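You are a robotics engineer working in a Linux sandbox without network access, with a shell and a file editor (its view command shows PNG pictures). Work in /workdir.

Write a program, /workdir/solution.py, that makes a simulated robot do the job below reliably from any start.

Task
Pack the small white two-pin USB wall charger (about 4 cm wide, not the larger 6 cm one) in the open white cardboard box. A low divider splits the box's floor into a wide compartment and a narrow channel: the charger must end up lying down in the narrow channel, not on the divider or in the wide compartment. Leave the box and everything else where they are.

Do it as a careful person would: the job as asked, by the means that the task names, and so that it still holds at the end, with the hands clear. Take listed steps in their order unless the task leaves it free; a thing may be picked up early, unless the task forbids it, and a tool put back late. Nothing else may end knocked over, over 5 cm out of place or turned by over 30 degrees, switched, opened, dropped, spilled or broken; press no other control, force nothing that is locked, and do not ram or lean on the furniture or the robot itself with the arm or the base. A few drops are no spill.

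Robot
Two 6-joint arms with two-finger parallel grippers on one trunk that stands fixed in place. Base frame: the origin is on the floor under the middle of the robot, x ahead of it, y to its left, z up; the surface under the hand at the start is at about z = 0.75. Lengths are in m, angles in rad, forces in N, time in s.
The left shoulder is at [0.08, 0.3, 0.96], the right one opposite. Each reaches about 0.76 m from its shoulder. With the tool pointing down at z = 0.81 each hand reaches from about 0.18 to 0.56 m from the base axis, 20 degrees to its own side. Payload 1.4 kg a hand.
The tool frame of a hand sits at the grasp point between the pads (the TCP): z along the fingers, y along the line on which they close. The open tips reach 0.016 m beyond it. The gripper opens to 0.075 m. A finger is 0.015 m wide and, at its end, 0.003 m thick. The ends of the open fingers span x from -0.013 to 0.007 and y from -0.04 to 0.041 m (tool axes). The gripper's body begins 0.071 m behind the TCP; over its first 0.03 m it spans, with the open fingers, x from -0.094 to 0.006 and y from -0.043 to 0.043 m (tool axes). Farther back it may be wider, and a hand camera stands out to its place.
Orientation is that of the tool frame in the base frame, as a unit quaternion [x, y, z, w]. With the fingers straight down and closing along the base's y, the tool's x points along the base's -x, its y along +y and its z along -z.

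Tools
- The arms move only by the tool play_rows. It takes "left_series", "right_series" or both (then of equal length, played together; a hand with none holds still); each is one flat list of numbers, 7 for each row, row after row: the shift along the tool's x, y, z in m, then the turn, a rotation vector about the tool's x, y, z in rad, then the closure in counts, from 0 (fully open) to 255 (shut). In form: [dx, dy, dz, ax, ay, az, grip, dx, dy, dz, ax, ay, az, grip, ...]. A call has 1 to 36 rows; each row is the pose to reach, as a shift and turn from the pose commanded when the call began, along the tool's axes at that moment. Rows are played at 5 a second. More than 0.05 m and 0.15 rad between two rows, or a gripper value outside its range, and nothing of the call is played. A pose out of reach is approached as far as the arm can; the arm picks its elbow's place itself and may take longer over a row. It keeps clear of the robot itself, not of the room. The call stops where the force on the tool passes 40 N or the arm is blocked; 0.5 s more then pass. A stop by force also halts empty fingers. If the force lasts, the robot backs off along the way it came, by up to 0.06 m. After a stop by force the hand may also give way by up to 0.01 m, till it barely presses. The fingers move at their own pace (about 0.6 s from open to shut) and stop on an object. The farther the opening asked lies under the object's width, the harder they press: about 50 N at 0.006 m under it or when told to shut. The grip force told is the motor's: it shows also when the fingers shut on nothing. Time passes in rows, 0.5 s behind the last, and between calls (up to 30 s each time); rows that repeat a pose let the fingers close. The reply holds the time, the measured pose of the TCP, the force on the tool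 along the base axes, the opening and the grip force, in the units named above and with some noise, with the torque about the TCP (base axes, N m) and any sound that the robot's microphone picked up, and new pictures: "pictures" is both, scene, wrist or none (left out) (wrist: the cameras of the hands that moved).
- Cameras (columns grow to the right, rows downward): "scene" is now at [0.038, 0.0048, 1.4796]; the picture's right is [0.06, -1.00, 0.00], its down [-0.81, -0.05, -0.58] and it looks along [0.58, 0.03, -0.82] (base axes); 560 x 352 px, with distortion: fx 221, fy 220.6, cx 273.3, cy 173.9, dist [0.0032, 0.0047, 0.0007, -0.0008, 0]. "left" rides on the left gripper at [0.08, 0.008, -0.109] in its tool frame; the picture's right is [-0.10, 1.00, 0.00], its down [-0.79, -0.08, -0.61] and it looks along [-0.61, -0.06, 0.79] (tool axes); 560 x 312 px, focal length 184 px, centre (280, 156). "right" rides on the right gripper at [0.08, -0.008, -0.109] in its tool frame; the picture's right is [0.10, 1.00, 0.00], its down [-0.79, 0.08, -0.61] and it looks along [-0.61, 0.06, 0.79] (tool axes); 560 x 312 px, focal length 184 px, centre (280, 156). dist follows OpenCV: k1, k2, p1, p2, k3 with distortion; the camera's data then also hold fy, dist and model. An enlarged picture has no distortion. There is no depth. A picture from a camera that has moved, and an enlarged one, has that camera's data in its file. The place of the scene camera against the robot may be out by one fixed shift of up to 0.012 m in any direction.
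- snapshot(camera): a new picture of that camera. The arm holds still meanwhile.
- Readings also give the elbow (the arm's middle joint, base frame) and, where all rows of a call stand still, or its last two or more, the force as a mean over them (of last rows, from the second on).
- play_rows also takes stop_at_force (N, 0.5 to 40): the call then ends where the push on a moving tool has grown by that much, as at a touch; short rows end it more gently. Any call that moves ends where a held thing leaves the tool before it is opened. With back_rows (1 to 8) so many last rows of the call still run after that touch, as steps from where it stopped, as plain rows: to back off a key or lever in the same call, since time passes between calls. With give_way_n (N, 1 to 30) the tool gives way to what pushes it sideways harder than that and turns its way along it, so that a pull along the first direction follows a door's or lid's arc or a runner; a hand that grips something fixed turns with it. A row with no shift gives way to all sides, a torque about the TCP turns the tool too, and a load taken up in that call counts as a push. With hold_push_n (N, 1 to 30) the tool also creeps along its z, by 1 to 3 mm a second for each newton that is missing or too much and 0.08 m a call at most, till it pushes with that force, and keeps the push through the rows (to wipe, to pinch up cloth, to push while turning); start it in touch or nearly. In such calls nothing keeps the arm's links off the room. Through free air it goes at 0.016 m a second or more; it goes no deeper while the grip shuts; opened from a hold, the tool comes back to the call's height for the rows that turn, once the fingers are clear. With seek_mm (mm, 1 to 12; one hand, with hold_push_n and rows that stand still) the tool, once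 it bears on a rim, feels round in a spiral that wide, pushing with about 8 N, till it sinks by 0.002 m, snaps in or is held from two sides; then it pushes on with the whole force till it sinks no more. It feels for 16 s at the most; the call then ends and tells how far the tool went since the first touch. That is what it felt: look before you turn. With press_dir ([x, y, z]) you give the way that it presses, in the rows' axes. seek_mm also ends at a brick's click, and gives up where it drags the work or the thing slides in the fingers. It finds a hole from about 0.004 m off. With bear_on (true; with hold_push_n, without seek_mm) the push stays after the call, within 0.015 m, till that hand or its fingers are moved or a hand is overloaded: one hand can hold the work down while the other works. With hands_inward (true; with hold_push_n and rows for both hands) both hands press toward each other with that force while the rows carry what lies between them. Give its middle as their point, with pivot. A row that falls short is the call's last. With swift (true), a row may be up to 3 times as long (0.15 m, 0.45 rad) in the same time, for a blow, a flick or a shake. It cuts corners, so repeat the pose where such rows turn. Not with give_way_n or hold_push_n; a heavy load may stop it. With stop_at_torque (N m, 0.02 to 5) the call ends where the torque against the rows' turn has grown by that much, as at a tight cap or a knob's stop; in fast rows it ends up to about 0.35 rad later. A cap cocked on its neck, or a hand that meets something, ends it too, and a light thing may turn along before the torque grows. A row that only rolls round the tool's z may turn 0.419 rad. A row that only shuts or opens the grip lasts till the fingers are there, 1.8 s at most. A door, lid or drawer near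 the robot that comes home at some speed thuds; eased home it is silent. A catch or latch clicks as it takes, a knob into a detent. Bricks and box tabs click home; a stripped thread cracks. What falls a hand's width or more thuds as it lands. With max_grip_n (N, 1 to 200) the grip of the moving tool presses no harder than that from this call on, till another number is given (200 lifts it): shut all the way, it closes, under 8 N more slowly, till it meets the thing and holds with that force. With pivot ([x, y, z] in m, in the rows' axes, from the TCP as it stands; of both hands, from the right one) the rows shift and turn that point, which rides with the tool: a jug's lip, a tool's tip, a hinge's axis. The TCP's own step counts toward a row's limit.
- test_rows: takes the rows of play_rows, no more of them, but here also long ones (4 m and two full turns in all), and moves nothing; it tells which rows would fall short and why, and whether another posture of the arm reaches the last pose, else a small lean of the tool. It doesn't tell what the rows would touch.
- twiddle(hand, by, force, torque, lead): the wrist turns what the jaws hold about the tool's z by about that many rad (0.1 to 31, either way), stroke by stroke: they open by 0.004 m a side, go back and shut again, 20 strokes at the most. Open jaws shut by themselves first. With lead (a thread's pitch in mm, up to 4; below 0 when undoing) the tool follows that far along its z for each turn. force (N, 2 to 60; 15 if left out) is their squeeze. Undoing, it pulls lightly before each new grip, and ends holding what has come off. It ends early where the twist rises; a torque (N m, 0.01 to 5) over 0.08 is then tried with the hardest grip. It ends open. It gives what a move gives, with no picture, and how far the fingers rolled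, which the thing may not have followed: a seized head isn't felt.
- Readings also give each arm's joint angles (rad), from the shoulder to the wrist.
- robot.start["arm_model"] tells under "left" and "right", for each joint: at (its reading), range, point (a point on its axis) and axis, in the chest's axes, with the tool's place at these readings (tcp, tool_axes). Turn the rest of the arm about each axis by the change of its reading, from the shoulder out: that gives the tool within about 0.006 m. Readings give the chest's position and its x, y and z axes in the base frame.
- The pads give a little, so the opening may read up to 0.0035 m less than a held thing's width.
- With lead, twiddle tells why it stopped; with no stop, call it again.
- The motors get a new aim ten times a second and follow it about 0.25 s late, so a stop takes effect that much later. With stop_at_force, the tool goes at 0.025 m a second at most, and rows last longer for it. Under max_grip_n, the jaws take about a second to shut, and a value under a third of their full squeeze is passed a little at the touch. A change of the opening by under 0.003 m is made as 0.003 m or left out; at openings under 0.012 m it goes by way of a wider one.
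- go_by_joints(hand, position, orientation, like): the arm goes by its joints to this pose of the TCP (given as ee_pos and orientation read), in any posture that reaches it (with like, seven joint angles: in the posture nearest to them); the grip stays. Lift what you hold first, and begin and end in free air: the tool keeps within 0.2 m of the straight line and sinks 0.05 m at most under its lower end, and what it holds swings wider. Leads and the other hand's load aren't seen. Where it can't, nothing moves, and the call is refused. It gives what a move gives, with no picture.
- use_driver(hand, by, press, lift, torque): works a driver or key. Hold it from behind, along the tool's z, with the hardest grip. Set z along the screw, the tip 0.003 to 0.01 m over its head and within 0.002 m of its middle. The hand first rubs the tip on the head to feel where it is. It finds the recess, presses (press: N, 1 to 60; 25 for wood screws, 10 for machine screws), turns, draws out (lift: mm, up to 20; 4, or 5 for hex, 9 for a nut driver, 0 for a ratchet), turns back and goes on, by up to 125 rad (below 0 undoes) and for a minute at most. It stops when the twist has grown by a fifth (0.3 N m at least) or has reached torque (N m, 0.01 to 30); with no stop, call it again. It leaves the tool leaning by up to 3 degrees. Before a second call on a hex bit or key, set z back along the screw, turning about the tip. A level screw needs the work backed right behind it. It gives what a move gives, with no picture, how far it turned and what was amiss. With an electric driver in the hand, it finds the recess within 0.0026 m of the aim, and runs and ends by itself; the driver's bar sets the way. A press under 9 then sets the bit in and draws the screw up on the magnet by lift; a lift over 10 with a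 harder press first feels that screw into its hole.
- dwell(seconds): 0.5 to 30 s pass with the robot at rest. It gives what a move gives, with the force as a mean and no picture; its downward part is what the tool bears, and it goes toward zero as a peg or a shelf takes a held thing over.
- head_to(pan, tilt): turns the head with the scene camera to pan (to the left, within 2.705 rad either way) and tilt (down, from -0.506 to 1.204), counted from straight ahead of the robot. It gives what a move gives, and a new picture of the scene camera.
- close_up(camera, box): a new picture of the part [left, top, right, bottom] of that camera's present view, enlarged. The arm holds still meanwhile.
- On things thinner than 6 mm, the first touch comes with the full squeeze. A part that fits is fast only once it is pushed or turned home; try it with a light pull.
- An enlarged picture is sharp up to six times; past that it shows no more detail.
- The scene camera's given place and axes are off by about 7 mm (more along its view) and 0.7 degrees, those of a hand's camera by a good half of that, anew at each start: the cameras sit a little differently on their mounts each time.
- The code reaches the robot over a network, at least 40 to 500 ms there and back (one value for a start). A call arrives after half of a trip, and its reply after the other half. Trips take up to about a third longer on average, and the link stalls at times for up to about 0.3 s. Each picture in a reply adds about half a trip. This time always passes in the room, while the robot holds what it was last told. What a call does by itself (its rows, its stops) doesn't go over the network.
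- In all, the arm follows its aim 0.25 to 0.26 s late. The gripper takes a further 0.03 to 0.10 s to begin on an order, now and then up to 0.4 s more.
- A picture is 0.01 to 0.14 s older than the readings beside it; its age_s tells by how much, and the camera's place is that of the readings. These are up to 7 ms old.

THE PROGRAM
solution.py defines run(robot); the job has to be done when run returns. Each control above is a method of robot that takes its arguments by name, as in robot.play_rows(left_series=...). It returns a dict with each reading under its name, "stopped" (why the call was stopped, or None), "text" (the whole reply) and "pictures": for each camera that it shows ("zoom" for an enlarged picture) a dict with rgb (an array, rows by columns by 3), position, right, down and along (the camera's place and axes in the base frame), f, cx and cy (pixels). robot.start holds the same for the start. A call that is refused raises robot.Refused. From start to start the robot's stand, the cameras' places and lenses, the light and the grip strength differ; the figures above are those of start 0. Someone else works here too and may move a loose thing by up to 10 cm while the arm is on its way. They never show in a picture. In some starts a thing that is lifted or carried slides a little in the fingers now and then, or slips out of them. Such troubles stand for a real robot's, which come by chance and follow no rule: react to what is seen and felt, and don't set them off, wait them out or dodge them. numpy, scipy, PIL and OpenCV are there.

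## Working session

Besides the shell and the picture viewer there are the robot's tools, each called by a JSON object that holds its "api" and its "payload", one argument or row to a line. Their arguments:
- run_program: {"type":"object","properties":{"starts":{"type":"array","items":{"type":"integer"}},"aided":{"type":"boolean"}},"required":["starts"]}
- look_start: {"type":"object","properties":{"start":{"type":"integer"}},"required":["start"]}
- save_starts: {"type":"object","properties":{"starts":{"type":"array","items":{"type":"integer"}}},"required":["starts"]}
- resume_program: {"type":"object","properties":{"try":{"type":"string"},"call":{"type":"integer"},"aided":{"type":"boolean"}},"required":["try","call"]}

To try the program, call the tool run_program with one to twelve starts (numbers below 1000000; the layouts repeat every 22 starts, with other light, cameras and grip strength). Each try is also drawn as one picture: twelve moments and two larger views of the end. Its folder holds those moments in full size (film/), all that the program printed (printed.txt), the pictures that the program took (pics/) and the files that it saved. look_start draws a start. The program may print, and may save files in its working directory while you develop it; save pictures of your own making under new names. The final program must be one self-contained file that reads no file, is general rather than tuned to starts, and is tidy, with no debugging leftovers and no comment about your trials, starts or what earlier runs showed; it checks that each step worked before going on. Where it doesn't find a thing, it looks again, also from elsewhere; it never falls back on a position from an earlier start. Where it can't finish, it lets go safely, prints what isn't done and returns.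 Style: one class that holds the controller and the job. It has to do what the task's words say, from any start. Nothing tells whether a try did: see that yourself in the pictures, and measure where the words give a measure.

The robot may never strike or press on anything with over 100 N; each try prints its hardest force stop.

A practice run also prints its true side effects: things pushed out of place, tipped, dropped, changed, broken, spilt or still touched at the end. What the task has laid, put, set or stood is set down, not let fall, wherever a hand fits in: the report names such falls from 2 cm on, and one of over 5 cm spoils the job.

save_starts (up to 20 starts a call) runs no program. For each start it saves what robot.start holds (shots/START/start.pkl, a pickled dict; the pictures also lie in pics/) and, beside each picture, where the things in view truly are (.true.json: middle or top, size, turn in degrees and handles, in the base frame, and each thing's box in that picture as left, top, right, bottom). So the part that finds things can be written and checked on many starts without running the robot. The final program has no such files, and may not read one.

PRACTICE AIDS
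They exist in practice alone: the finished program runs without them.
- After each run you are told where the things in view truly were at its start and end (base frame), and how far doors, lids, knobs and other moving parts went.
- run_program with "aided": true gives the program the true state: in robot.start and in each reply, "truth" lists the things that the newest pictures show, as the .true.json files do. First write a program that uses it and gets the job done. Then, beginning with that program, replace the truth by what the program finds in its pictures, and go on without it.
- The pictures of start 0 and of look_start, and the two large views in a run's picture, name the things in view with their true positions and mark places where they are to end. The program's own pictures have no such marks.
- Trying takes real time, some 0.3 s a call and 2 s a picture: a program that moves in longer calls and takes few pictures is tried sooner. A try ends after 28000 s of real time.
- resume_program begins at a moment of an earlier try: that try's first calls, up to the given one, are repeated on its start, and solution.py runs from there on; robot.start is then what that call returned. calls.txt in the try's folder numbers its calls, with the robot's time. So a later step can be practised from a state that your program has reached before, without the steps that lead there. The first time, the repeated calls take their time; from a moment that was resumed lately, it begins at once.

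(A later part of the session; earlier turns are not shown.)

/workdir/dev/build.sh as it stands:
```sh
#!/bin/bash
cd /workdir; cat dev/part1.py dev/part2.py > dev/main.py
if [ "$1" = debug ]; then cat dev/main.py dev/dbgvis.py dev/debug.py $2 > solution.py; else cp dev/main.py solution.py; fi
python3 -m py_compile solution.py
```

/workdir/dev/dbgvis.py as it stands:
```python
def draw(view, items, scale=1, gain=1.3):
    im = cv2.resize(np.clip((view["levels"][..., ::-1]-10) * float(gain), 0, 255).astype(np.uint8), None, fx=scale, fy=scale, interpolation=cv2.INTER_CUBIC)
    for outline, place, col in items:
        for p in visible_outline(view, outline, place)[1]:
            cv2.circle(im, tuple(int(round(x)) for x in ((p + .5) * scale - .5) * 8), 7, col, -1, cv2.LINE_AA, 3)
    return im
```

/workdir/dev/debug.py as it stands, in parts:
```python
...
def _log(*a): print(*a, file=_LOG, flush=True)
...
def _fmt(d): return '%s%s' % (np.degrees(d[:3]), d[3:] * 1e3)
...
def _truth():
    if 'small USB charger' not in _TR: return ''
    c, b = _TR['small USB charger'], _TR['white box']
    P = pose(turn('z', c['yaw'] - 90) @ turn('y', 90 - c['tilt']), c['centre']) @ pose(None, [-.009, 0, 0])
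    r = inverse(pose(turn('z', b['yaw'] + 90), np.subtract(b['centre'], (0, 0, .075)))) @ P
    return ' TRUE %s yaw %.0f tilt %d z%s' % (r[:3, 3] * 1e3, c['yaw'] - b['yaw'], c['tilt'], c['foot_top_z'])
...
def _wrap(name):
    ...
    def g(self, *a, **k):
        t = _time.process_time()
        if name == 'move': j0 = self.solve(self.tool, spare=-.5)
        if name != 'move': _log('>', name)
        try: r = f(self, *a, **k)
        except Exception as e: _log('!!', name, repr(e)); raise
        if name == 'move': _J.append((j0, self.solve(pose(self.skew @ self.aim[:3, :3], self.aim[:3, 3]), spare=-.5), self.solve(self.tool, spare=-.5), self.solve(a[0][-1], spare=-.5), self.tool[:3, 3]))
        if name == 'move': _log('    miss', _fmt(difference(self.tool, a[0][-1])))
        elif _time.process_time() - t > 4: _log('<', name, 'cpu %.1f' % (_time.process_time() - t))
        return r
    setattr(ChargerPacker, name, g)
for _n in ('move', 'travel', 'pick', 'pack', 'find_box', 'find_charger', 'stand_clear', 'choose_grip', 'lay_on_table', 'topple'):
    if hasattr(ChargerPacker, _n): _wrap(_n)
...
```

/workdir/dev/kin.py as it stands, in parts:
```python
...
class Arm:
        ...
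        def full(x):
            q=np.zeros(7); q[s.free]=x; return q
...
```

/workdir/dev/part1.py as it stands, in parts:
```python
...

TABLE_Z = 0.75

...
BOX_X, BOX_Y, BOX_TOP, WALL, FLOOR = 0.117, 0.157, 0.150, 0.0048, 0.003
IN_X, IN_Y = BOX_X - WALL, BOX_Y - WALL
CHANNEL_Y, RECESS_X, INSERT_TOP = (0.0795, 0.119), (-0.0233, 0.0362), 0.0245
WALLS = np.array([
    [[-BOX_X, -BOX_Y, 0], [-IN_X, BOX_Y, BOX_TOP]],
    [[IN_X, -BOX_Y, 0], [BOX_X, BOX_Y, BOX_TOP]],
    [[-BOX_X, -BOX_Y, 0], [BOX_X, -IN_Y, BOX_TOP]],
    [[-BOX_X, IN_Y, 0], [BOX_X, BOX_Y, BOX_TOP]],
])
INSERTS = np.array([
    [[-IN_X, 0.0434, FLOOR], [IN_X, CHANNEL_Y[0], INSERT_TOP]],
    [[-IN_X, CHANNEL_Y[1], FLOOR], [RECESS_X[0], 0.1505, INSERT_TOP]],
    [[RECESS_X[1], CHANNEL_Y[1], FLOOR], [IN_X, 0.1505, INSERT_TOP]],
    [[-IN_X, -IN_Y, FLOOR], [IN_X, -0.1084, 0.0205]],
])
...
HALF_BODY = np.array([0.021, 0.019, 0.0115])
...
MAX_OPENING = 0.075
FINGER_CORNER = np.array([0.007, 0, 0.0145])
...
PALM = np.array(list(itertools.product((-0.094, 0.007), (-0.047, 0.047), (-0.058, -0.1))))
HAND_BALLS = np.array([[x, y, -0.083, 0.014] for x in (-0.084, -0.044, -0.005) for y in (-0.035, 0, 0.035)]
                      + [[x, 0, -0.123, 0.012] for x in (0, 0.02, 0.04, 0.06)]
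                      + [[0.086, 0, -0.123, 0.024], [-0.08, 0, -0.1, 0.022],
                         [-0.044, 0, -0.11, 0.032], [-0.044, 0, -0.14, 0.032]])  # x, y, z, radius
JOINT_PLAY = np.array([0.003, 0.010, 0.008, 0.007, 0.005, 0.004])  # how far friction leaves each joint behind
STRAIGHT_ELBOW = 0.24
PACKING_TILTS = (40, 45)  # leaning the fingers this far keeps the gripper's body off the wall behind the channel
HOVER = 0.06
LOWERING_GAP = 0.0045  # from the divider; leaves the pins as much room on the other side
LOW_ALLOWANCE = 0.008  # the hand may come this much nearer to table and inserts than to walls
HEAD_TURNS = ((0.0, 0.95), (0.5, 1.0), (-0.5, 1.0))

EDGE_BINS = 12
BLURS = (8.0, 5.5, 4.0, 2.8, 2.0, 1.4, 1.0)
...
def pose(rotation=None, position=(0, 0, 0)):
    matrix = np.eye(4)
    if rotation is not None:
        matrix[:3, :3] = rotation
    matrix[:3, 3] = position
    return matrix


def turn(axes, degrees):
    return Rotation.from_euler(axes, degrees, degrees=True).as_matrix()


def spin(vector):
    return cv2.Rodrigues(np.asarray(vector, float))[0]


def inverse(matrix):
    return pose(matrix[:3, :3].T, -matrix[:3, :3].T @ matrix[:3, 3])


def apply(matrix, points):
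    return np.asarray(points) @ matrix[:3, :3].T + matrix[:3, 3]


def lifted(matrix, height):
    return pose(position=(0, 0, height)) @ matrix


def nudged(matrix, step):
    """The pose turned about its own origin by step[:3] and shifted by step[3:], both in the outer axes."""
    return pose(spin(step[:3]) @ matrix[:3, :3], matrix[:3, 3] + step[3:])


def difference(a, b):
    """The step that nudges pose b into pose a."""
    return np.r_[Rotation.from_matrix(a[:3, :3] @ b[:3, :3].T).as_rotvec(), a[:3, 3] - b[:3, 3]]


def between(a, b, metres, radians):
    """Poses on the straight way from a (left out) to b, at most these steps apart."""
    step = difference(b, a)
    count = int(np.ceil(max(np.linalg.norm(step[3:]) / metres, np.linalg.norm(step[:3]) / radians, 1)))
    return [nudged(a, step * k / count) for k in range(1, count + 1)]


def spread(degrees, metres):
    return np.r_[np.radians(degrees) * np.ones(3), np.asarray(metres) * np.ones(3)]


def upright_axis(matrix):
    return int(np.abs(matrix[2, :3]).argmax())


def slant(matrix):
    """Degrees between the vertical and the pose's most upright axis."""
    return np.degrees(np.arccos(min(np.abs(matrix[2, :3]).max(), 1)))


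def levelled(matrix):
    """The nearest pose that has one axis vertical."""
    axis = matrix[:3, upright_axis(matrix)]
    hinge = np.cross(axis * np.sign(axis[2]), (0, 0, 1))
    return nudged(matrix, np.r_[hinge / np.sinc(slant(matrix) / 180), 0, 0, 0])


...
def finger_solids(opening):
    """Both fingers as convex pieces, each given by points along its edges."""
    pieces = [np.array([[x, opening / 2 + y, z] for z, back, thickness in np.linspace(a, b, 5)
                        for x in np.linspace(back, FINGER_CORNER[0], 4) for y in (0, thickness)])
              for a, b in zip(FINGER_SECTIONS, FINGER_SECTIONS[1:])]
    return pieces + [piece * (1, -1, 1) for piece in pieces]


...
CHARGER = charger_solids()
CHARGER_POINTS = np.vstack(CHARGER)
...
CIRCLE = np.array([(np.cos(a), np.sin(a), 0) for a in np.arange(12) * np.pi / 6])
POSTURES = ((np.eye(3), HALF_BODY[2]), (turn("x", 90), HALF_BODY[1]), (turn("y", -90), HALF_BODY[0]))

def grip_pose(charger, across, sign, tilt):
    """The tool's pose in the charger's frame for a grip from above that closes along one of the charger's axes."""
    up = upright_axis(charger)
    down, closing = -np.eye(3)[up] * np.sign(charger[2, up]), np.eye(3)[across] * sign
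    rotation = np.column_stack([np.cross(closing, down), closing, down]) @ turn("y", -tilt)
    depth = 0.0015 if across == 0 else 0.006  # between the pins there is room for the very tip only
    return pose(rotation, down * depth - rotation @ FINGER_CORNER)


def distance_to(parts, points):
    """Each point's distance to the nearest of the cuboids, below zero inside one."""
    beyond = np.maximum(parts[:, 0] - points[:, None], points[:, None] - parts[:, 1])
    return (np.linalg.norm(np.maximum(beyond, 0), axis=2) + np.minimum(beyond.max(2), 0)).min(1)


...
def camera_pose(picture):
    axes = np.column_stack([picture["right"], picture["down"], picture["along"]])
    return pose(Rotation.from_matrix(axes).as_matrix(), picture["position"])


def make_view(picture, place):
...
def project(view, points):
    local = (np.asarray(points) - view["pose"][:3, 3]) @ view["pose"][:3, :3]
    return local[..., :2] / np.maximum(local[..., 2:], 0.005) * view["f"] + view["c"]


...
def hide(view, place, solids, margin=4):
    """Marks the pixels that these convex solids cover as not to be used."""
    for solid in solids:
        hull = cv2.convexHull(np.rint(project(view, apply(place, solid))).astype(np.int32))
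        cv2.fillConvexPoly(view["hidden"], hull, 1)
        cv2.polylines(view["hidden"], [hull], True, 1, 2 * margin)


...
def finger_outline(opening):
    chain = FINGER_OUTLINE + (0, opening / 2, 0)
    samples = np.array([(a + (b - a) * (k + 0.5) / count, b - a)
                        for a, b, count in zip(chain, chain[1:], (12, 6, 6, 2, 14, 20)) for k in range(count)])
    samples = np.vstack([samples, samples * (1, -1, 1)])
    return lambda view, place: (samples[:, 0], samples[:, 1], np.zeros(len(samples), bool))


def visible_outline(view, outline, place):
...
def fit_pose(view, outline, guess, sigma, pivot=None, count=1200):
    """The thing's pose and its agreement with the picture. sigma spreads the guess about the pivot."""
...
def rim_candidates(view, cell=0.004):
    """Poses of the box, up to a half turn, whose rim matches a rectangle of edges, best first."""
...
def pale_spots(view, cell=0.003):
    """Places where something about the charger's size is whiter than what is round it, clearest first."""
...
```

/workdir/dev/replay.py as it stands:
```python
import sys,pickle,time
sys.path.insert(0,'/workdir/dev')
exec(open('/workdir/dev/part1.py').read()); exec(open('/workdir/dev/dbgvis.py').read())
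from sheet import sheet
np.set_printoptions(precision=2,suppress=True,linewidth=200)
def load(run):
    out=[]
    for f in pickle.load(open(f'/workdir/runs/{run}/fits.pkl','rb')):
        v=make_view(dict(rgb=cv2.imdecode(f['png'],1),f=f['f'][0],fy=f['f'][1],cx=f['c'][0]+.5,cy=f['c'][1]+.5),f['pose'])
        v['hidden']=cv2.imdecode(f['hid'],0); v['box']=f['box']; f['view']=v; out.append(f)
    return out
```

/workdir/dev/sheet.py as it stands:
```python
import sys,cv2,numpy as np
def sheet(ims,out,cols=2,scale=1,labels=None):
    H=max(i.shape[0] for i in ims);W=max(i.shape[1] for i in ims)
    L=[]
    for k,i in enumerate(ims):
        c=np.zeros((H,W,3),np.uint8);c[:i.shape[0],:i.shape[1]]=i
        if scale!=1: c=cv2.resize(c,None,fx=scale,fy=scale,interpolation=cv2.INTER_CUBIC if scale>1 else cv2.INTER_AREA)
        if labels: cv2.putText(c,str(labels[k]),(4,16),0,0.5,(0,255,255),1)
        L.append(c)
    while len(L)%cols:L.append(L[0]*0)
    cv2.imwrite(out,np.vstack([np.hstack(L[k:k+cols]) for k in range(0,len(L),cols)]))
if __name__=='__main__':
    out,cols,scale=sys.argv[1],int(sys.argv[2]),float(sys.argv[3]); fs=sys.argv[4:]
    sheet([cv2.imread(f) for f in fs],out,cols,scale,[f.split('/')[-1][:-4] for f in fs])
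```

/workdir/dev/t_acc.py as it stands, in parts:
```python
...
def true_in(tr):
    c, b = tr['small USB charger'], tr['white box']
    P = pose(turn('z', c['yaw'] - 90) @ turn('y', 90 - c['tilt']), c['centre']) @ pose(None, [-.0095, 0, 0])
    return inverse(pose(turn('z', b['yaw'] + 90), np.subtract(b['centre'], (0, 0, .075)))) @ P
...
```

```bash
cd /workdir && cp dev/part2.py dev/part2_old.py && python3 - <<'EOF'
p=open('dev/part1.py').read()
p=p.replace("JOINT_PLAY = np.array([0.003, 0.010, 0.008, 0.007, 0.005, 0.004])","JOINT_PLAY = np.array([0.004, 0.012, 0.007, 0.006, 0.006, 0.004])")
a=p.index('def grip_pose'); b=p.index('def distance_to')
p=p[:a]+'''def grip_pose(charger, across, sign, tilt, lean=0):
    """The tool's pose in the charger's frame for a grip from above that closes along one of the charger's axes."""
    up = upright_axis(charger)
    down, closing = -np.eye(3)[up] * np.sign(charger[2, up]), np.eye(3)[across] * sign
    square = np.column_stack([np.cross(closing, down), closing, down])
    rotation = square @ turn("yx", (-tilt, lean))
    tip = FINGER_CORNER if tilt > 0 else FINGER_CORNER - (0.011, 0, 0)
    reach = (0.001, 0, 0.002) if across == 0 else (0, 0, 0.005)  # between the pins there is room for the very tip only
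    return pose(rotation, square @ reach - rotation @ tip)


def grip_width(grip):
    return 2 * HALF_BODY[np.abs(grip[:3, 1]).argmax()]


def resting(charger):
    """The seen pose without its slant, unless the charger clearly leans on something."""
    return levelled(charger) if slant(charger) < LEANING else charger


'''+p[b:]
p=p.replace('''HOVER = 0.06
LOWERING_GAP = 0.0045  # from the divider; leaves the pins as much room on the other side
''','''HOVER = 0.06
FINGER_ROOM = 0.016  # how much wider than the charger the fingers open
LEANING = 9  # degrees of slant from which the charger is taken to lean on something
ABOVE_INSERTS = 0.032
LOWERING_GAP = 0.0042  # from the divider; leaves the pins as much room on the other side
''')
open('dev/part1.py','w').write(p)
EOF
cat > dev/part2.py <<'EOF'


# ---------------------------------------------------------------- the job

class ChargerPacker:
    """Controls the arms and does the job. A step that fails raises RuntimeError, and the next round starts afresh."""

    ROUNDS = 10

    def __init__(self, robot):
        self.robot = robot
        self.readings = robot.start
        self.scene = robot.start["pictures"]["scene"]
        self.head_fix = np.eye(4)  # corrects the scene camera's given pose
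        self.homes = {side: pose(position=(-0.06, 0, 0)) @ self.reading(side) for side in SIDES}
        self.eyes = {side: self.locate_eye(side) for side in SIDES}
        self.aims = {side: self.reading(side) for side in SIDES}  # the tool poses last commanded
        self.side = "right"  # the working arm
        self.closure = 0
        self.skew = np.eye(3)  # turns the tool's orientation as read into the true one
        self.sag = 0.0  # how much lower the tool is than it is read
        self.box = None
        self.held = None  # the charger's pose in the tool frame while it is gripped

    def run(self):
        done = any(self.try_to(self.advance) for _ in range(self.ROUNDS))
        if done:
            print("The charger lies in the narrow channel.")
            return
        for way_to_let_go in (self.lay_on_table, self.lay_on_table, self.lower_and_release):
            if self.held is not None:
                self.try_to(way_to_let_go)
        self.try_to(self.stand_clear)
        print("Not done: the charger was not seen lying in the narrow channel.")

    def try_to(self, step):
        try:
            return step()
        except (RuntimeError, self.robot.Refused) as trouble:
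            print(f"A step failed: {trouble}")
            return False

    def advance(self):
        """Sees how things stand and takes the next steps. True once the charger is packed and the hands are clear."""
        if self.held is None:
            self.stand_clear()
        else:
            self.travel(self.overhead(self.tool, held=self.held))
        self.find_box()
        if self.held is None:
            self.use_arm(self.packing_arm())
            charger = self.find_charger()
            if self.is_packed(charger):
                self.stand_clear()
                return True
            self.pick(charger, self.choose_grip(charger))
        else:
            self.sight_load()
        if self.packing_turn() is None:
            self.lay_on_table()
            return False
        return self.confirm(self.pack())

    # ------------------------------------------------------------ the arms' geometry

    def reading(self, side):
        return pose(Rotation.from_quat(self.readings[f"{side}_orientation"]).as_matrix(),
                    self.readings[f"{side}_ee_pos"])

    def joints(self, side):
        return np.delete(self.readings[f"{side}_joint angles"], 2)

    @property
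    def tool(self):
        reading = self.reading(self.side)
        return pose(self.skew @ reading[:3, :3], reading[:3, 3] - (0, 0, self.sag))

    @property
    def opening(self):
        return self.readings[f"{self.side}_width"]

    @property
    def idle_side(self):
        return SIDES[self.side == SIDES[0]]

    def chain(self, joints, side):
        """The tool's pose as it would be read at these joint angles, the joints' places, and the Jacobian."""
        model = self.robot.start["arm_model"][side]
        frame = pose(np.transpose(self.readings["chest axes"]), self.readings["chest position"])
        pivots, axes = np.zeros((2, 6, 3))
        for row, k in enumerate((0, 1, 3, 4, 5, 6)):
            point, axis = np.array(model["point"][k]), np.array(model["axis"][k])
            pivots[row], axes[row] = apply(frame, point), frame[:3, :3] @ axis
            rotation = spin(axis * (joints[row] - model["at"][k]))
            frame = frame @ pose(rotation, point - rotation @ point)
        place = frame @ pose(np.transpose(model["tool_axes"]), model["tcp"])
        u, _, vt = np.linalg.svd(place[:3, :3])
        return pose(u @ vt, place[:3, 3]), pivots, np.vstack([axes.T, np.cross(axes, place[:3, 3] - pivots).T])

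    def shoulder(self, side):
        return self.chain(self.joints(side), side)[1][1]

    def solve(self, target, seed=None, spare=0.0):
        """Joint angles for a true tool pose, or None. With spare at 1 they leave room for corrections."""
        wanted = pose(self.skew.T @ target[:3, :3], target[:3, 3] + (0, 0, self.sag))
        low, high = np.delete(self.robot.start["arm_model"][self.side]["range"], 2, axis=0).T
        low[2] = STRAIGHT_ELBOW + 0.03 + 0.32 * spare
        joints = np.delete(self.robot.start[f"{self.side}_joint angles"], 2) if seed is None else seed
        for _ in range(20):
            place, _, slopes = self.chain(joints, self.side)
            error = difference(wanted, place)
            step = np.linalg.solve(slopes.T @ slopes + 1e-6 * np.eye(6), slopes.T @ error)
            free = joints + step / max(2 * np.abs(step).max(), 1)
            joints = np.clip(free, low + 0.08 * spare, high - 0.08 * spare)
            if np.abs(error).max() < 2e-4 and np.allclose(free, joints):
                return joints
        return None

    def arm_balls(self, joints, side):
        """Balls (x, y, z, radius) that cover an arm from the shoulder to the gripper's body."""
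        place, pivots, _ = self.chain(joints, side)
        if side == self.side:
            place[:3, :3] = self.skew @ place[:3, :3]
        links = np.vstack([np.linspace(pivots[1], pivots[2], 7), np.linspace(pivots[2], pivots[3], 7), pivots[4:]])
        balls = np.vstack([np.column_stack([links, np.full(len(links), 0.042)]),
                           np.column_stack([apply(place, HAND_BALLS[:, :3]), HAND_BALLS[:, 3]])])
        return balls - (0, 0, self.sag, 0)

    def clearance(self, places, opening=None, held=None, spare=0.0):
        """The least room that arm, hand and load have over these tool poses; -1 if one is out of reach."""
        tips = np.vstack(finger_solids(self.opening if opening is None else opening))
        if held is not None:
            tips = np.vstack([tips, apply(held, CHARGER_POINTS[::3])])
        idle = self.arm_balls(self.joints(self.idle_side), self.idle_side)
        joints, least = None, np.inf
        for place in places:
            joints = self.solve(place, joints, spare)
            if joints is None:
                return -1.0
            balls = np.vstack([self.arm_balls(joints, self.side), np.pad(apply(place, tips), ((0, 0), (0, 1)))])
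            in_box = apply(inverse(self.box), balls[:, :3])
            low = np.minimum(distance_to(INSERTS, in_box), in_box[:, 2]) + LOW_ALLOWANCE
            other = (np.linalg.norm(balls[:, None, :3] - idle[:, :3], axis=2) - idle[:, 3]).min(1) - 0.02
            least = min(least, (np.min([distance_to(WALLS, in_box), low, other], axis=0) - balls[:, 3]).min())
        return least

    def over_box(self, point):
        return bool(np.all(np.abs(apply(inverse(self.box), point)[:2]) < (BOX_X, BOX_Y)))

    def overhead(self, place, opening=None, held=None):
        """The pose above the box's rim that has the freest straight way down to this one."""
        outward = place[:3, 3] - self.shoulder(self.side)
        inward = (self.box[:3, 3] - place[:3, 3]) * (1, 1, 0)
        aside = inward / max(np.linalg.norm(inward), 0.03) * (1 if self.over_box(place[:3, 3]) else -1)
        rise = (0, 0, max(TABLE_Z + CRUISE - place[2, 3], 0))
        enough = min(0.015, self.clearance([place], opening, held) - 0.003)
        best, most = lifted(place, HOVER), -np.inf
        for lean, shift, way in itertools.product(range(0, 45, 5), (0.02, 0, 0.05), ((1, 0, 0), outward)):
            hinge = np.cross(way, (0, 0, 1))
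            above = nudged(place, np.r_[hinge / np.linalg.norm(hinge) * np.radians(lean), rise + shift * aside])
            if self.solve(above, spare=0.8) is not None:
                room = self.clearance(between(place, above, 0.02, 0.1), opening, held)
                if room >= enough:
                    return above
                if room > most:
                    best, most = above, room
        return best

    def is_free(self, stops):
        """Whether the way through these poses is in reach and, away from its ends, well clear of the box."""
        path = stops[:1] + [place for a, b in zip(stops, stops[1:]) for place in between(a, b, 0.02, 0.1)]
        room = np.array([self.clearance([place], held=self.held) for place in path])
        ramp = 0.004 * np.arange(-1, len(path) - 1)
        return room.min() > -0.02 and np.all(room >= np.minimum(room[0] + ramp, room[-1] + ramp[::-1]).clip(max=0.025))

    # ------------------------------------------------------------ moving

    def play(self, aims, **options):
        """Commands these tool poses one after the other, with the present closure."""
        rows = [row for a, b in zip([self.aims[self.side]] + aims, aims) for row in between(a, b, 0.048, 0.135)]
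        for first in range(0, len(rows), 30):
            chunk = rows[first:first + 30]
            steps = [difference(inverse(self.aims[self.side]) @ row, np.eye(4)) for row in chunk]
            series = [float(value) for step in steps for value in (*step[3:], *step[:3], self.closure)]
            self.readings = self.robot.play_rows(**{f"{self.side}_series": series}, **options)
            stopped = self.readings["stopped"]
            self.aims[self.side] = self.reading(self.side) if stopped else chunk[-1]
            if self.held is not None and self.opening < 0.015:
                self.held = None
                raise RuntimeError("the charger has left the fingers")
            if stopped:
                raise RuntimeError(f"the arm stopped ({stopped})")

    def aim_past(self, joints, step):
        """The pose to command so that joints which have just made this step end at these angles despite friction."""
        return self.chain(joints + JOINT_PLAY * np.clip(step / 0.002, -1, 1), self.side)[0]

    def move(self, stops, pace=0.034):
        """Moves the tool straight through these true poses, by at most pace a row."""
        path = [place for a, b in zip([self.tool] + stops, stops) for place in between(a, b, pace, 0.11)]
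        last = difference(([self.tool] + path)[-2], path[-1])
        if np.linalg.norm(last[3:]) > 0.012:
            path.insert(-1, nudged(path[-1], 0.3 * last))
        joints, aims = self.joints(self.side), []
        for place in path:
            before, joints = joints, self.solve(place, joints)
            if joints is None:
                raise RuntimeError("a pose is out of reach")
            aims.append(self.aim_past(joints, joints - before))
        self.play(aims)
        if np.linalg.norm(difference(path[-1], self.tool)[3:]) > 0.025:
            self.aims[self.side] = self.reading(self.side)
            raise RuntimeError("the arm fell short of its goal")

    def settle(self, goal):
        """Moves gently to a nearby pose. The last millimetres are made without the shoulder, which moves in jerks."""
        if np.abs(difference(goal, self.tool) / spread(3, 0.007)).max() > 1:
            self.move([goal], pace=0.012)
        scale = spread(1, 0.0005)
        for _ in range(3):
            error = difference(goal, self.tool)
            if np.abs(error / spread(2, 0.001)).max() < 1:
                break
            joints = self.joints(self.side)
            slopes = self.chain(joints, self.side)[2] * (1, 0, 1, 1, 1, 1)
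            step = np.linalg.lstsq(slopes / scale[:, None], error / scale, rcond=None)[0]
            self.play([self.aim_past(joints + step, step)])

    def travel(self, goal):
        """Goes to a pose, over the box's rim where the straight way is not free."""
        start = self.tool
        if self.is_free([start, goal]):
            return self.move([goal])
        up, over = self.overhead(start, held=self.held), self.overhead(goal, held=self.held)
        unwound = self.overhead(self.homes[self.side])
        for crossing in ([up, goal], [start, over], [up, over], [up, unwound, over]):
            if self.is_free(crossing):
                return self.move([stop for stop in crossing if stop is not start and stop is not goal] + [goal])
        raise RuntimeError("there is no free way for the hand")

    def set_opening(self, opening):
        self.closure = round(255 * (1 - min(opening, MAX_OPENING) / MAX_OPENING))
        self.play([self.aims[self.side]] * 2)

    def stand_clear(self):
        if np.linalg.norm(difference(self.homes[self.side], self.tool)[3:]) > 0.07:
            self.travel(self.homes[self.side])
        if self.closure and self.held is None:
            self.set_opening(MAX_OPENING)

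    def use_arm(self, side):
        if side != self.side:
            self.stand_clear()
            self.side, self.skew, self.sag = side, np.eye(3), 0.0

    def packing_arm(self):
        """The arm on the wide compartment's side, from which the fingers can lean into the channel."""
        return min(SIDES, key=lambda side: apply(inverse(self.box), self.shoulder(side))[1])

    # ------------------------------------------------------------ looking

    def locate_eye(self, side):
        """A hand camera's pose in its tool frame, corrected by the outline of the fingers in its picture."""
        picture = self.robot.start["pictures"][side]
        given = inverse(self.reading(side)) @ camera_pose(picture)
        tool, share = fit_pose(make_view(picture, np.eye(4)), finger_outline(self.readings[f"{side}_width"]),
                               inverse(given), spread(0.25, (0.003, 0.003, 0.005)), pivot=np.zeros(3))
        return inverse(tool) if share > 0.6 else given

    def view_of(self, camera, picture):
        """A picture made ready for fitting, with the robot's own parts masked."""
        if camera == "scene":
            view = make_view(picture, self.head_fix @ camera_pose(picture))
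            for side in SIDES:
                hide(view, self.reading(side), finger_solids(self.readings[f"{side}_width"]))
                for *centre, radius in self.arm_balls(self.joints(side), side):
                    hide(view, pose(view["pose"][:3, :3], centre), [(radius + 0.012) * CIRCLE])
        else:
            view = make_view(picture, self.tool @ self.eyes[camera])
            hide(view, self.tool, finger_solids(self.opening) + [PALM])
        view["box"] = self.box
        return view

    def snapshot(self, camera):
        return self.view_of(camera, self.robot.snapshot(camera=camera)["pictures"][camera])

    def close_up(self, camera, centre, radius=0.06):
        """An enlarged view of the ball round this point."""
        wide = self.view_of(camera, self.scene if camera == "scene" else self.robot.start["pictures"][camera])
        size = np.array(wide["hidden"].shape[::-1])
        depth = max(apply(inverse(wide["pose"]), centre)[2], 0.05)
        half = size / 2 * np.clip(2 * radius * wide["f"][1] / depth / size[1], 1 / 6, 1)
        middle = np.clip(project(wide, centre), half, size - half)
        frame = [int(round(value)) for value in (*(middle - half), *(middle + half))]
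        return self.view_of(camera, self.robot.close_up(camera=camera, box=frame)["pictures"]["zoom"])

    def turn_head(self, pan, tilt):
        self.readings = self.robot.head_to(pan=pan, tilt=tilt)
        self.scene = self.readings["pictures"]["scene"]
        return self.view_of("scene", self.scene)

    def find_box(self):
        """Locates the box with the scene camera. That it stands level on the table corrects the camera's pose."""
        for pan, tilt in HEAD_TURNS:
            view = self.turn_head(pan, tilt)
            for guess in ([] if self.box is None else [self.box]) + rim_candidates(view):
                fits = [fit_pose(view, box_outline, guess @ pose(turn("z", yaw)), spread((1, 1, 2), 0.014))
                        for yaw in (0, 180)]
                seen, share = max(fits, key=lambda fit: fit[1])
                if share > 0.78:
                    self.box = lifted(levelled(seen), TABLE_Z - seen[2, 3])
                    self.head_fix = self.box @ inverse(seen) @ self.head_fix
                    return
        raise RuntimeError("the box was not found")

    def recognise(self, camera, spot):
        """The charger's pose if an enlarged picture shows it at this spot, else None."""
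        view = self.close_up(camera, spot)
        best, most = None, 0.0
        for (posture, height), yaw in itertools.product(POSTURES, range(0, 360, 45)):
            guess = pose(turn("z", yaw) @ posture, (*spot[:2], TABLE_Z + height))
            place, share = fit_pose(view, charger_outline, guess, spread((1, 1, 18), (0.006, 0.006, 0.002)), count=500)
            evidence = (share - 0.5) * len(visible_outline(view, charger_outline, place)[0])
            if share > 0.72 and evidence > most:
                best, most = place, evidence
        return best

    def find_charger(self):
        for pan, tilt in HEAD_TURNS:
            spots = [spot for spot in pale_spots(self.turn_head(pan, tilt)) if self.within_reach(spot)]
            for spot in spots[:4]:
                charger = self.recognise("scene", spot)
                if charger is not None:
                    return charger
        raise RuntimeError("the charger was not found")

    def within_reach(self, point):
        return point[0] > 0.18 and any(np.linalg.norm(point - self.shoulder(side)) < 0.7 for side in SIDES)

    def correct_tool(self, seen, rotation, height):
        """Puts it down to the readings where a thing is seen off its known rotation and height. Gives its pose."""
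        in_tool = inverse(self.tool) @ seen
        self.skew = rotation @ seen[:3, :3].T @ self.skew
        self.sag += (self.tool @ in_tool)[2, 3] - height
        return self.tool @ in_tool

    def sight_box(self, sigma):
        """Locates the box against the hand with the hand's camera, and gives that view."""
        view = self.snapshot(self.side)
        if self.held is not None:
            hide(view, self.tool @ self.held, CHARGER)
        for widening in (1, 2):
            seen, share = fit_pose(view, box_outline, self.box, sigma * widening, self.tool[:3, 3], 1200 * widening)
            if share > 0.62:
                self.box = self.correct_tool(seen, self.box[:3, :3], TABLE_Z)
                return {**view, "pose": self.tool @ self.eyes[self.side], "box": self.box}
        raise RuntimeError("the box is not where it was")

    def sight_charger(self, guess, sigma, camera=None):
        """Locates the charger near the guess, with the hand's camera unless another is named."""
        view = self.close_up(camera or self.side, guess[:3, 3])
        fits = [fit_pose(view, charger_outline, guess, sigma)]
        if fits[0][1] < 0.8:
            fits.append(fit_pose(view, charger_outline, guess, sigma + spread(8, 0.006), count=3000))
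        seen, share = max(fits, key=lambda fit: fit[1])
        if share < 0.6:
            raise RuntimeError("the charger is not where it was")
        return seen

    def sight_load(self):
        self.held = inverse(self.tool) @ self.sight_charger(self.tool @ self.held, spread(4, 0.003))

    def is_packed(self, charger):
        """Whether the charger lies flat on the box's floor with its middle in the channel."""
        inside = inverse(self.box) @ charger
        x, y, z = inside[:3, 3]
        return (upright_axis(inside) == 2 and slant(inside) < LEANING and abs(x) < IN_X
                and abs(y - np.mean(CHANNEL_Y)) < 0.009 and z < FLOOR + HALF_BODY[2] + 0.005)

    def confirm(self, charger):
        """Checks the charger's pose as the hand saw it, and that it is still there once the hand has stood clear."""
        if not self.is_packed(charger):
            raise RuntimeError("the charger does not lie flat in the channel")
        inside = inverse(self.box) @ charger
        self.stand_clear()
        self.find_box()
        return self.is_packed(self.sight_charger(self.box @ inside, spread(1, (0.004, 0.004, 0.001)), "scene"))

    # ------------------------------------------------------------ handling the charger

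    def room_for(self, grasp, width):
        """The hand's room at this pose and on its way up from there, opened for this width."""
        opening = width + FINGER_ROOM
        room = self.clearance([grasp, lifted(grasp, 0.03)], opening, spare=1)
        if room > 0:
            room = min(room, self.clearance(between(grasp, self.overhead(grasp, opening), 0.02, 0.1), opening))
        return room

    def choose_grip(self, charger):
        """A grip from which the charger can be packed or, failing that, the roomiest one of either arm."""
        up = upright_axis(charger)
        if up == 2:
            for lean, tilt, sign in itertools.product((0, 8, -8), PACKING_TILTS, (1, -1)):
                grip = grip_pose(charger, 0, sign, tilt, lean)
                if self.room_for(charger @ grip, grip_width(grip)) > 0.011:
                    return grip
        axes = (1, 0) if up == 2 else (2,) if up == 1 else (2, 1)
        grips = [grip_pose(charger, across, sign, tilt, lean) for lean, across, tilt, sign
                 in itertools.product((0, 12, -12), axes, (15, 0, 30, 45, -15, -30), (1, -1))]
        for side in (self.side, self.idle_side):
            self.use_arm(side)
            rooms = [min(self.room_for(charger @ grip, grip_width(grip)), 0.012) for grip in grips]
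            if max(rooms) > 0.004:
                return grips[int(np.argmax(rooms))]
        raise RuntimeError("there is no room to grip the charger")

    def pick(self, charger, grip):
        """Closes in on the charger step by step, looking again at each, grips it and lifts it a little."""
        width = grip_width(grip)
        self.set_opening(width + FINGER_ROOM)
        self.travel(lifted(charger @ grip, HOVER))
        seen = self.sight_charger(charger, spread(3.5, 0.009))
        seen = self.correct_tool(seen, levelled(seen)[:3, :3], TABLE_Z + HALF_BODY[upright_axis(seen)])
        self.box[:2, 3] += np.clip(seen[:2, 3] - charger[:2, 3], -0.02, 0.02)
        charger = seen
        for height, tolerance in ((0.02, 0.003), (0, 0.002)):
            for _ in range(4):
                self.settle(lifted(resting(charger) @ grip, height))
                charger = self.sight_charger(resting(charger), spread(1.5, 0.003))
                miss = difference(lifted(resting(charger) @ grip, height), self.tool)
                if np.linalg.norm(miss[3:]) < tolerance and abs(miss[2]) < np.radians(2.5):
                    break
            if np.linalg.norm(miss[3:]) > 2 * tolerance:
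                raise RuntimeError("the fingers did not line up with the charger")
        self.set_opening(0)
        if abs(self.opening - width) > 0.006:
            self.set_opening(width + FINGER_ROOM)
            raise RuntimeError("the fingers missed the charger")
        self.held = inverse(self.tool) @ charger
        self.move([lifted(self.tool, 0.015)], pace=0.008)
        self.sight_load()

    def release(self):
        """Opens the fingers and gives the charger's last pose in them."""
        charger, self.held = self.tool @ self.held, None
        self.set_opening(self.opening + FINGER_ROOM)
        return charger

    def lay_on_table(self):
        raise RuntimeError("todo")

    def lower_and_release(self):
        raise RuntimeError("todo")

    def packing_pose(self, rotation, height, gap=LOWERING_GAP):
        """The tool pose that holds the charger at the recess, so high over the floor and so far from the divider."""
        body = CHARGER[0] @ rotation.T
        position = (np.mean(RECESS_X), CHANNEL_Y[0] + gap - body[:, 1].min(), FLOOR + height - body[:, 2].min())
        return self.box @ pose(rotation, position) @ inverse(self.held)

    def packing_turn(self, kept=None):
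        """The flattest turn of the held charger, in the box's frame, at which it can be set into the channel."""
        def room(rotation, spare):
            places = [self.packing_pose(rotation, height) for height in (0, ABOVE_INSERTS)]
            return self.clearance(places, self.opening + FINGER_ROOM, spare=spare)

        if abs(self.held[1, 0]) < 0.9:
            return None
        if kept is not None and room(kept, 0.6) > 0.007:
            return kept
        flat = max((turn("xz", angles) for angles in itertools.product((0, 180), repeat=2)),
                   key=lambda rotation: (rotation @ self.held[2, :3]) @ (0, 1, -1))
        for roll, pitch in itertools.product((0, 7, -7, 14, -14), range(0, 21, 2)):
            rotation = turn("xy", (roll, -np.sign(self.box[0, 0]) * pitch)) @ flat
            if room(rotation, 1) > 0.011:
                return rotation
        return None

    def plan_packing(self, kept=None):
        """The charger's turn, the tool's pose just over the channel, and its pose above the box's rim."""
        rotation = self.packing_turn(kept)
        if rotation is None:
            raise RuntimeError("the charger sits badly in the fingers")
        low = self.packing_pose(rotation, ABOVE_INSERTS)
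        return rotation, low, self.overhead(low, held=self.held)

    def pack(self):
        """Lowers the held charger into the channel, lets go and gives the pose in which it is then seen."""
        self.travel(self.plan_packing()[2])
        self.sight_box(spread(3, 0.012))
        rotation, low, entry = self.plan_packing()
        self.move([entry, nudged(low, 0.3 * difference(entry, low))], pace=0.025)
        for _ in range(6):
            self.sight_box(spread(1.2, 0.004))
            self.sight_load()
            rotation, low, entry = self.plan_packing(rotation)
            miss = difference(low @ self.held, self.tool @ self.held)
            if np.abs(miss / spread(3, (0.003, 0.0017, 0.006))).max() < 1:
                break
            self.settle(low)
        else:
            raise RuntimeError("the charger did not line up with the channel")
        self.move([self.packing_pose(rotation, 0.006)], pace=0.007)
        self.sight_box(spread(1, 0.003))
        bottom = self.packing_pose(rotation, 0.0005, gap=0.0015)
        if np.linalg.norm(difference(bottom, self.tool)[3:]) > 0.014:
            raise RuntimeError("the charger did not go down into the channel")
        self.settle(bottom)
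        charger = self.release()
        self.move([lifted(self.tool, 0.02), nudged(low, 0.3 * difference(entry, low))], pace=0.012)
        self.sight_box(spread(1.5, 0.005))
        return self.sight_charger(levelled(charger), spread(3, 0.003))


def run(robot):
    ChargerPacker(robot).run()
EOF
sed -i 's/^TABLE_Z = 0.75/TABLE_Z = 0.75\nSIDES = ("left", "right")/; s/^HOVER = 0.06/HOVER = 0.06\nCRUISE = BOX_TOP + 0.06/' dev/part1.py
python3 - <<'EOF'
d=open('/workdir/dev/debug.py').read()
import re
d=d.replace("        if name == 'move': j0 = self.solve(self.tool, spare=-.5)\n","")
d=re.sub(r"        if name == 'move': _J.append.*\n","",d)
d=d.replace("if name != 'move': _log('>', name)","if name not in ('move', 'settle'): _log('>', name)")
d=d.replace("        elif _time.process","        elif name == 'settle': _log('    settled', _fmt(difference(self.tool, a[0])))\n        elif _time.process")
d=d.replace("('move', 'travel',","('move', 'settle', 'travel', 'confirm',").replace("[-.009, 0, 0]","[-.0095, 0, 0]")
open('/workdir/dev/debug.py','w').write(d)
EOF
dev/build.sh debug
```

```text
(no output)
```

{"api": "run_program", "payload": {
  "starts": [0,4,6,7,8,9,10,11],
  "aided": true
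}}

```text
start 0: the program ran to its end; ended at 78 s after 71 calls; force stops 0; side effects: none; picture: runs/010_start0/film.png
truly, at the start (base frame, m): small USB charger middle [0.331, -0.05, 0.761], turned -90.0 degrees; narrow box compartment top [0.567, -0.051, 0.753], turned -93.0 degrees; white box middle [0.562, -0.15, 0.825], turned -93.0 degrees; thick USB cable middle [0.67, 0.066, 0.759]; battery charger cord middle [0.771, 0.102, 0.761]
truly, at the end (base frame, m): small USB charger middle [0.565, -0.049, 0.765], turned -96.0 degrees; narrow box compartment top [0.567, -0.052, 0.753], turned -93.0 degrees; white box middle [0.563, -0.151, 0.825], turned -93.0 degrees; thick USB cable middle [0.67, 0.066, 0.759]; battery charger cord middle [0.771, 0.102, 0.761]; battery charger plug middle [0.739, 0.049, 0.755], turned 100.0 degrees
A step failed: the charger did not go down into the channel
The charger lies in the narrow channel.

start 4: the program ran to its end; ended at 82 s after 52 calls; force stops 0; side effects: none; picture: runs/010_start4/film.png
truly, at the start (base frame, m): small USB charger middle [0.331, 0.05, 0.761], turned -90.0 degrees; narrow box compartment top [0.567, 0.049, 0.753], turned -93.0 degrees; white box middle [0.562, -0.05, 0.825], turned -93.0 degrees; thick USB cable middle [0.67, 0.166, 0.759]; battery charger cord middle [0.771, 0.202, 0.761]; cotton bud sachet middle [0.783, -0.181, 0.762], turned -34.0 degrees
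truly, at the end (base frame, m): small USB charger middle [0.564, 0.052, 0.765], turned -93.0 degrees; narrow box compartment top [0.567, 0.049, 0.753], turned -93.0 degrees; thick USB cable middle [0.67, 0.166, 0.759]; white box middle [0.562, -0.05, 0.825], turned -93.0 degrees; battery charger plug middle [0.739, 0.149, 0.755], turned 100.0 degrees; battery charger cord middle [0.771, 0.202, 0.761]
The charger lies in the narrow channel.

start 6: the program ran to its end; ended at 57 s after 42 calls; force stops 0; side effects: none; picture: runs/010_start6/film.png
truly, at the start (base frame, m): small USB charger middle [0.331, -0.05, 0.761], turned -90.0 degrees; narrow box compartment top [0.567, -0.051, 0.753], turned -93.0 degrees; white box middle [0.562, -0.15, 0.825], turned -93.0 degrees; thick USB cable middle [0.67, 0.066, 0.759]; camera base middle [0.734, -0.044, 0.76], turned -128.0 degrees; battery charger cord middle [0.771, 0.102, 0.761]
truly, at the end (base frame, m): small USB charger middle [0.562, -0.051, 0.765], turned -92.0 degrees; narrow box compartment top [0.567, -0.051, 0.753], turned -93.0 degrees; white box middle [0.562, -0.15, 0.825], turned -93.0 degrees; thick USB cable middle [0.67, 0.066, 0.759]; battery charger cord middle [0.771, 0.102, 0.761]; battery charger plug middle [0.739, 0.049, 0.755], turned 100.0 degrees
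The charger lies in the narrow channel.

start 7: the program ran to its end; ended at 57 s after 44 calls; force stops 0; side effects: none; picture: runs/010_start7/film.png
truly, at the start (base frame, m): small USB charger middle [0.331, 0.05, 0.761], turned -90.0 degrees; narrow box compartment top [0.567, 0.049, 0.753], turned -93.0 degrees; white box middle [0.562, -0.05, 0.825], turned -93.0 degrees; thick USB cable middle [0.67, 0.166, 0.759]; battery charger plug middle [0.739, 0.149, 0.755], turned 100.0 degrees; battery charger cord middle [0.771, 0.202, 0.761]; cotton bud sachet middle [0.783, -0.181, 0.762], turned -34.0 degrees; battery charger middle [0.793, 0.119, 0.765], turned 178.0 degrees
truly, at the end (base frame, m): small USB charger middle [0.564, 0.049, 0.765], turned -92.0 degrees; narrow box compartment top [0.567, 0.049, 0.753], turned -93.0 degrees; thick USB cable middle [0.67, 0.166, 0.759]; white box middle [0.562, -0.05, 0.825], turned -93.0 degrees; battery charger plug middle [0.739, 0.149, 0.755], turned 100.0 degrees; battery charger cord middle [0.771, 0.202, 0.761]; battery charger middle [0.793, 0.119, 0.765], turned 178.0 degrees
The charger lies in the narrow channel.

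start 8: the program ran to its end; ended at 62 s after 51 calls; force stops 0; side effects: none; picture: runs/010_start8/film.png
truly, at the start (base frame, m): small USB charger middle [0.331, 0.0, 0.761], turned -90.0 degrees; narrow box compartment top [0.567, -0.001, 0.753], turned -93.0 degrees; white box middle [0.562, -0.1, 0.825], turned -93.0 degrees; thick USB cable middle [0.67, 0.116, 0.759]; cotton bud sachet middle [0.783, -0.231, 0.762], turned -34.0 degrees; battery charger plug middle [0.739, 0.099, 0.755], turned 100.0 degrees; battery charger cord middle [0.771, 0.152, 0.761]
truly, at the end (base frame, m): small USB charger middle [0.561, -0.001, 0.765], turned -92.0 degrees; narrow box compartment top [0.567, -0.001, 0.753], turned -93.0 degrees; white box middle [0.562, -0.1, 0.825], turned -93.0 degrees; thick USB cable middle [0.67, 0.116, 0.759]; battery charger plug middle [0.739, 0.099, 0.755], turned 100.0 degrees; battery charger cord middle [0.771, 0.152, 0.761]
The charger lies in the narrow channel.

start 9: the program ran to its end; ended at 105 s after 62 calls; force stops 0; side effects: none; picture: runs/010_start9/film.png
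truly, at the start (base frame, m): small USB charger middle [0.331, -0.05, 0.761], turned -90.0 degrees; white box middle [0.562, -0.15, 0.825], turned -93.0 degrees; thick USB cable middle [0.67, 0.066, 0.759]; battery charger cord middle [0.771, 0.102, 0.761]
truly, at the end (base frame, m): small USB charger middle [0.564, -0.049, 0.765], turned -93.0 degrees; narrow box compartment top [0.567, -0.051, 0.753], turned -93.0 degrees; white box middle [0.562, -0.15, 0.825], turned -93.0 degrees; thick USB cable middle [0.67, 0.066, 0.759]; battery charger cord middle [0.771, 0.102, 0.761]; battery charger plug middle [0.739, 0.049, 0.755], turned 100.0 degrees
A step failed: the charger does not lie flat in the channel
A step failed: the charger is not where it was
A step failed: there is no room to grip the charger
The charger lies in the narrow channel.

start 10: the program ran to its end; ended at 65 s after 46 calls; force stops 0; side effects: none; picture: runs/010_start10/film.png
truly, at the start (base frame, m): small USB charger middle [0.331, 0.05, 0.761], turned -90.0 degrees; narrow box compartment top [0.567, 0.049, 0.753], turned -93.0 degrees; white box middle [0.562, -0.05, 0.825], turned -93.0 degrees; thick USB cable middle [0.67, 0.166, 0.759]; battery charger cord middle [0.771, 0.202, 0.761]; cotton bud sachet middle [0.783, -0.181, 0.762], turned -34.0 degrees; battery charger middle [0.793, 0.119, 0.765], turned 178.0 degrees
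truly, at the end (base frame, m): small USB charger middle [0.563, 0.049, 0.765], turned -90.0 degrees; narrow box compartment top [0.567, 0.048, 0.753], turned -93.0 degrees; thick USB cable middle [0.67, 0.166, 0.759]; white box middle [0.562, -0.051, 0.825], turned -93.0 degrees; battery charger plug middle [0.739, 0.149, 0.755], turned 100.0 degrees; battery charger cord middle [0.771, 0.202, 0.761]; battery charger middle [0.793, 0.119, 0.765], turned 178.0 degrees
The charger lies in the narrow channel.

start 11: the program ran to its end; ended at 52 s after 39 calls; force stops 0; side effects: none; picture: runs/010_start11/film.png
truly, at the start (base frame, m): small USB charger middle [0.331, 0.0, 0.761], turned -90.0 degrees; narrow box compartment top [0.567, -0.001, 0.753], turned -93.0 degrees; white box middle [0.562, -0.1, 0.825], turned -93.0 degrees; thick USB cable middle [0.67, 0.116, 0.759]; cotton bud sachet middle [0.783, -0.231, 0.762], turned -34.0 degrees; battery charger plug middle [0.739, 0.099, 0.755], turned 100.0 degrees; battery charger cord middle [0.771, 0.152, 0.761]
truly, at the end (base frame, m): small USB charger middle [0.561, 0.0, 0.765], turned -91.0 degrees; narrow box compartment top [0.567, -0.001, 0.753], turned -93.0 degrees; white box middle [0.562, -0.1, 0.825], turned -93.0 degrees; thick USB cable middle [0.67, 0.116, 0.759]; battery charger cord middle [0.771, 0.152, 0.761]
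The charger lies in the narrow channel.
```

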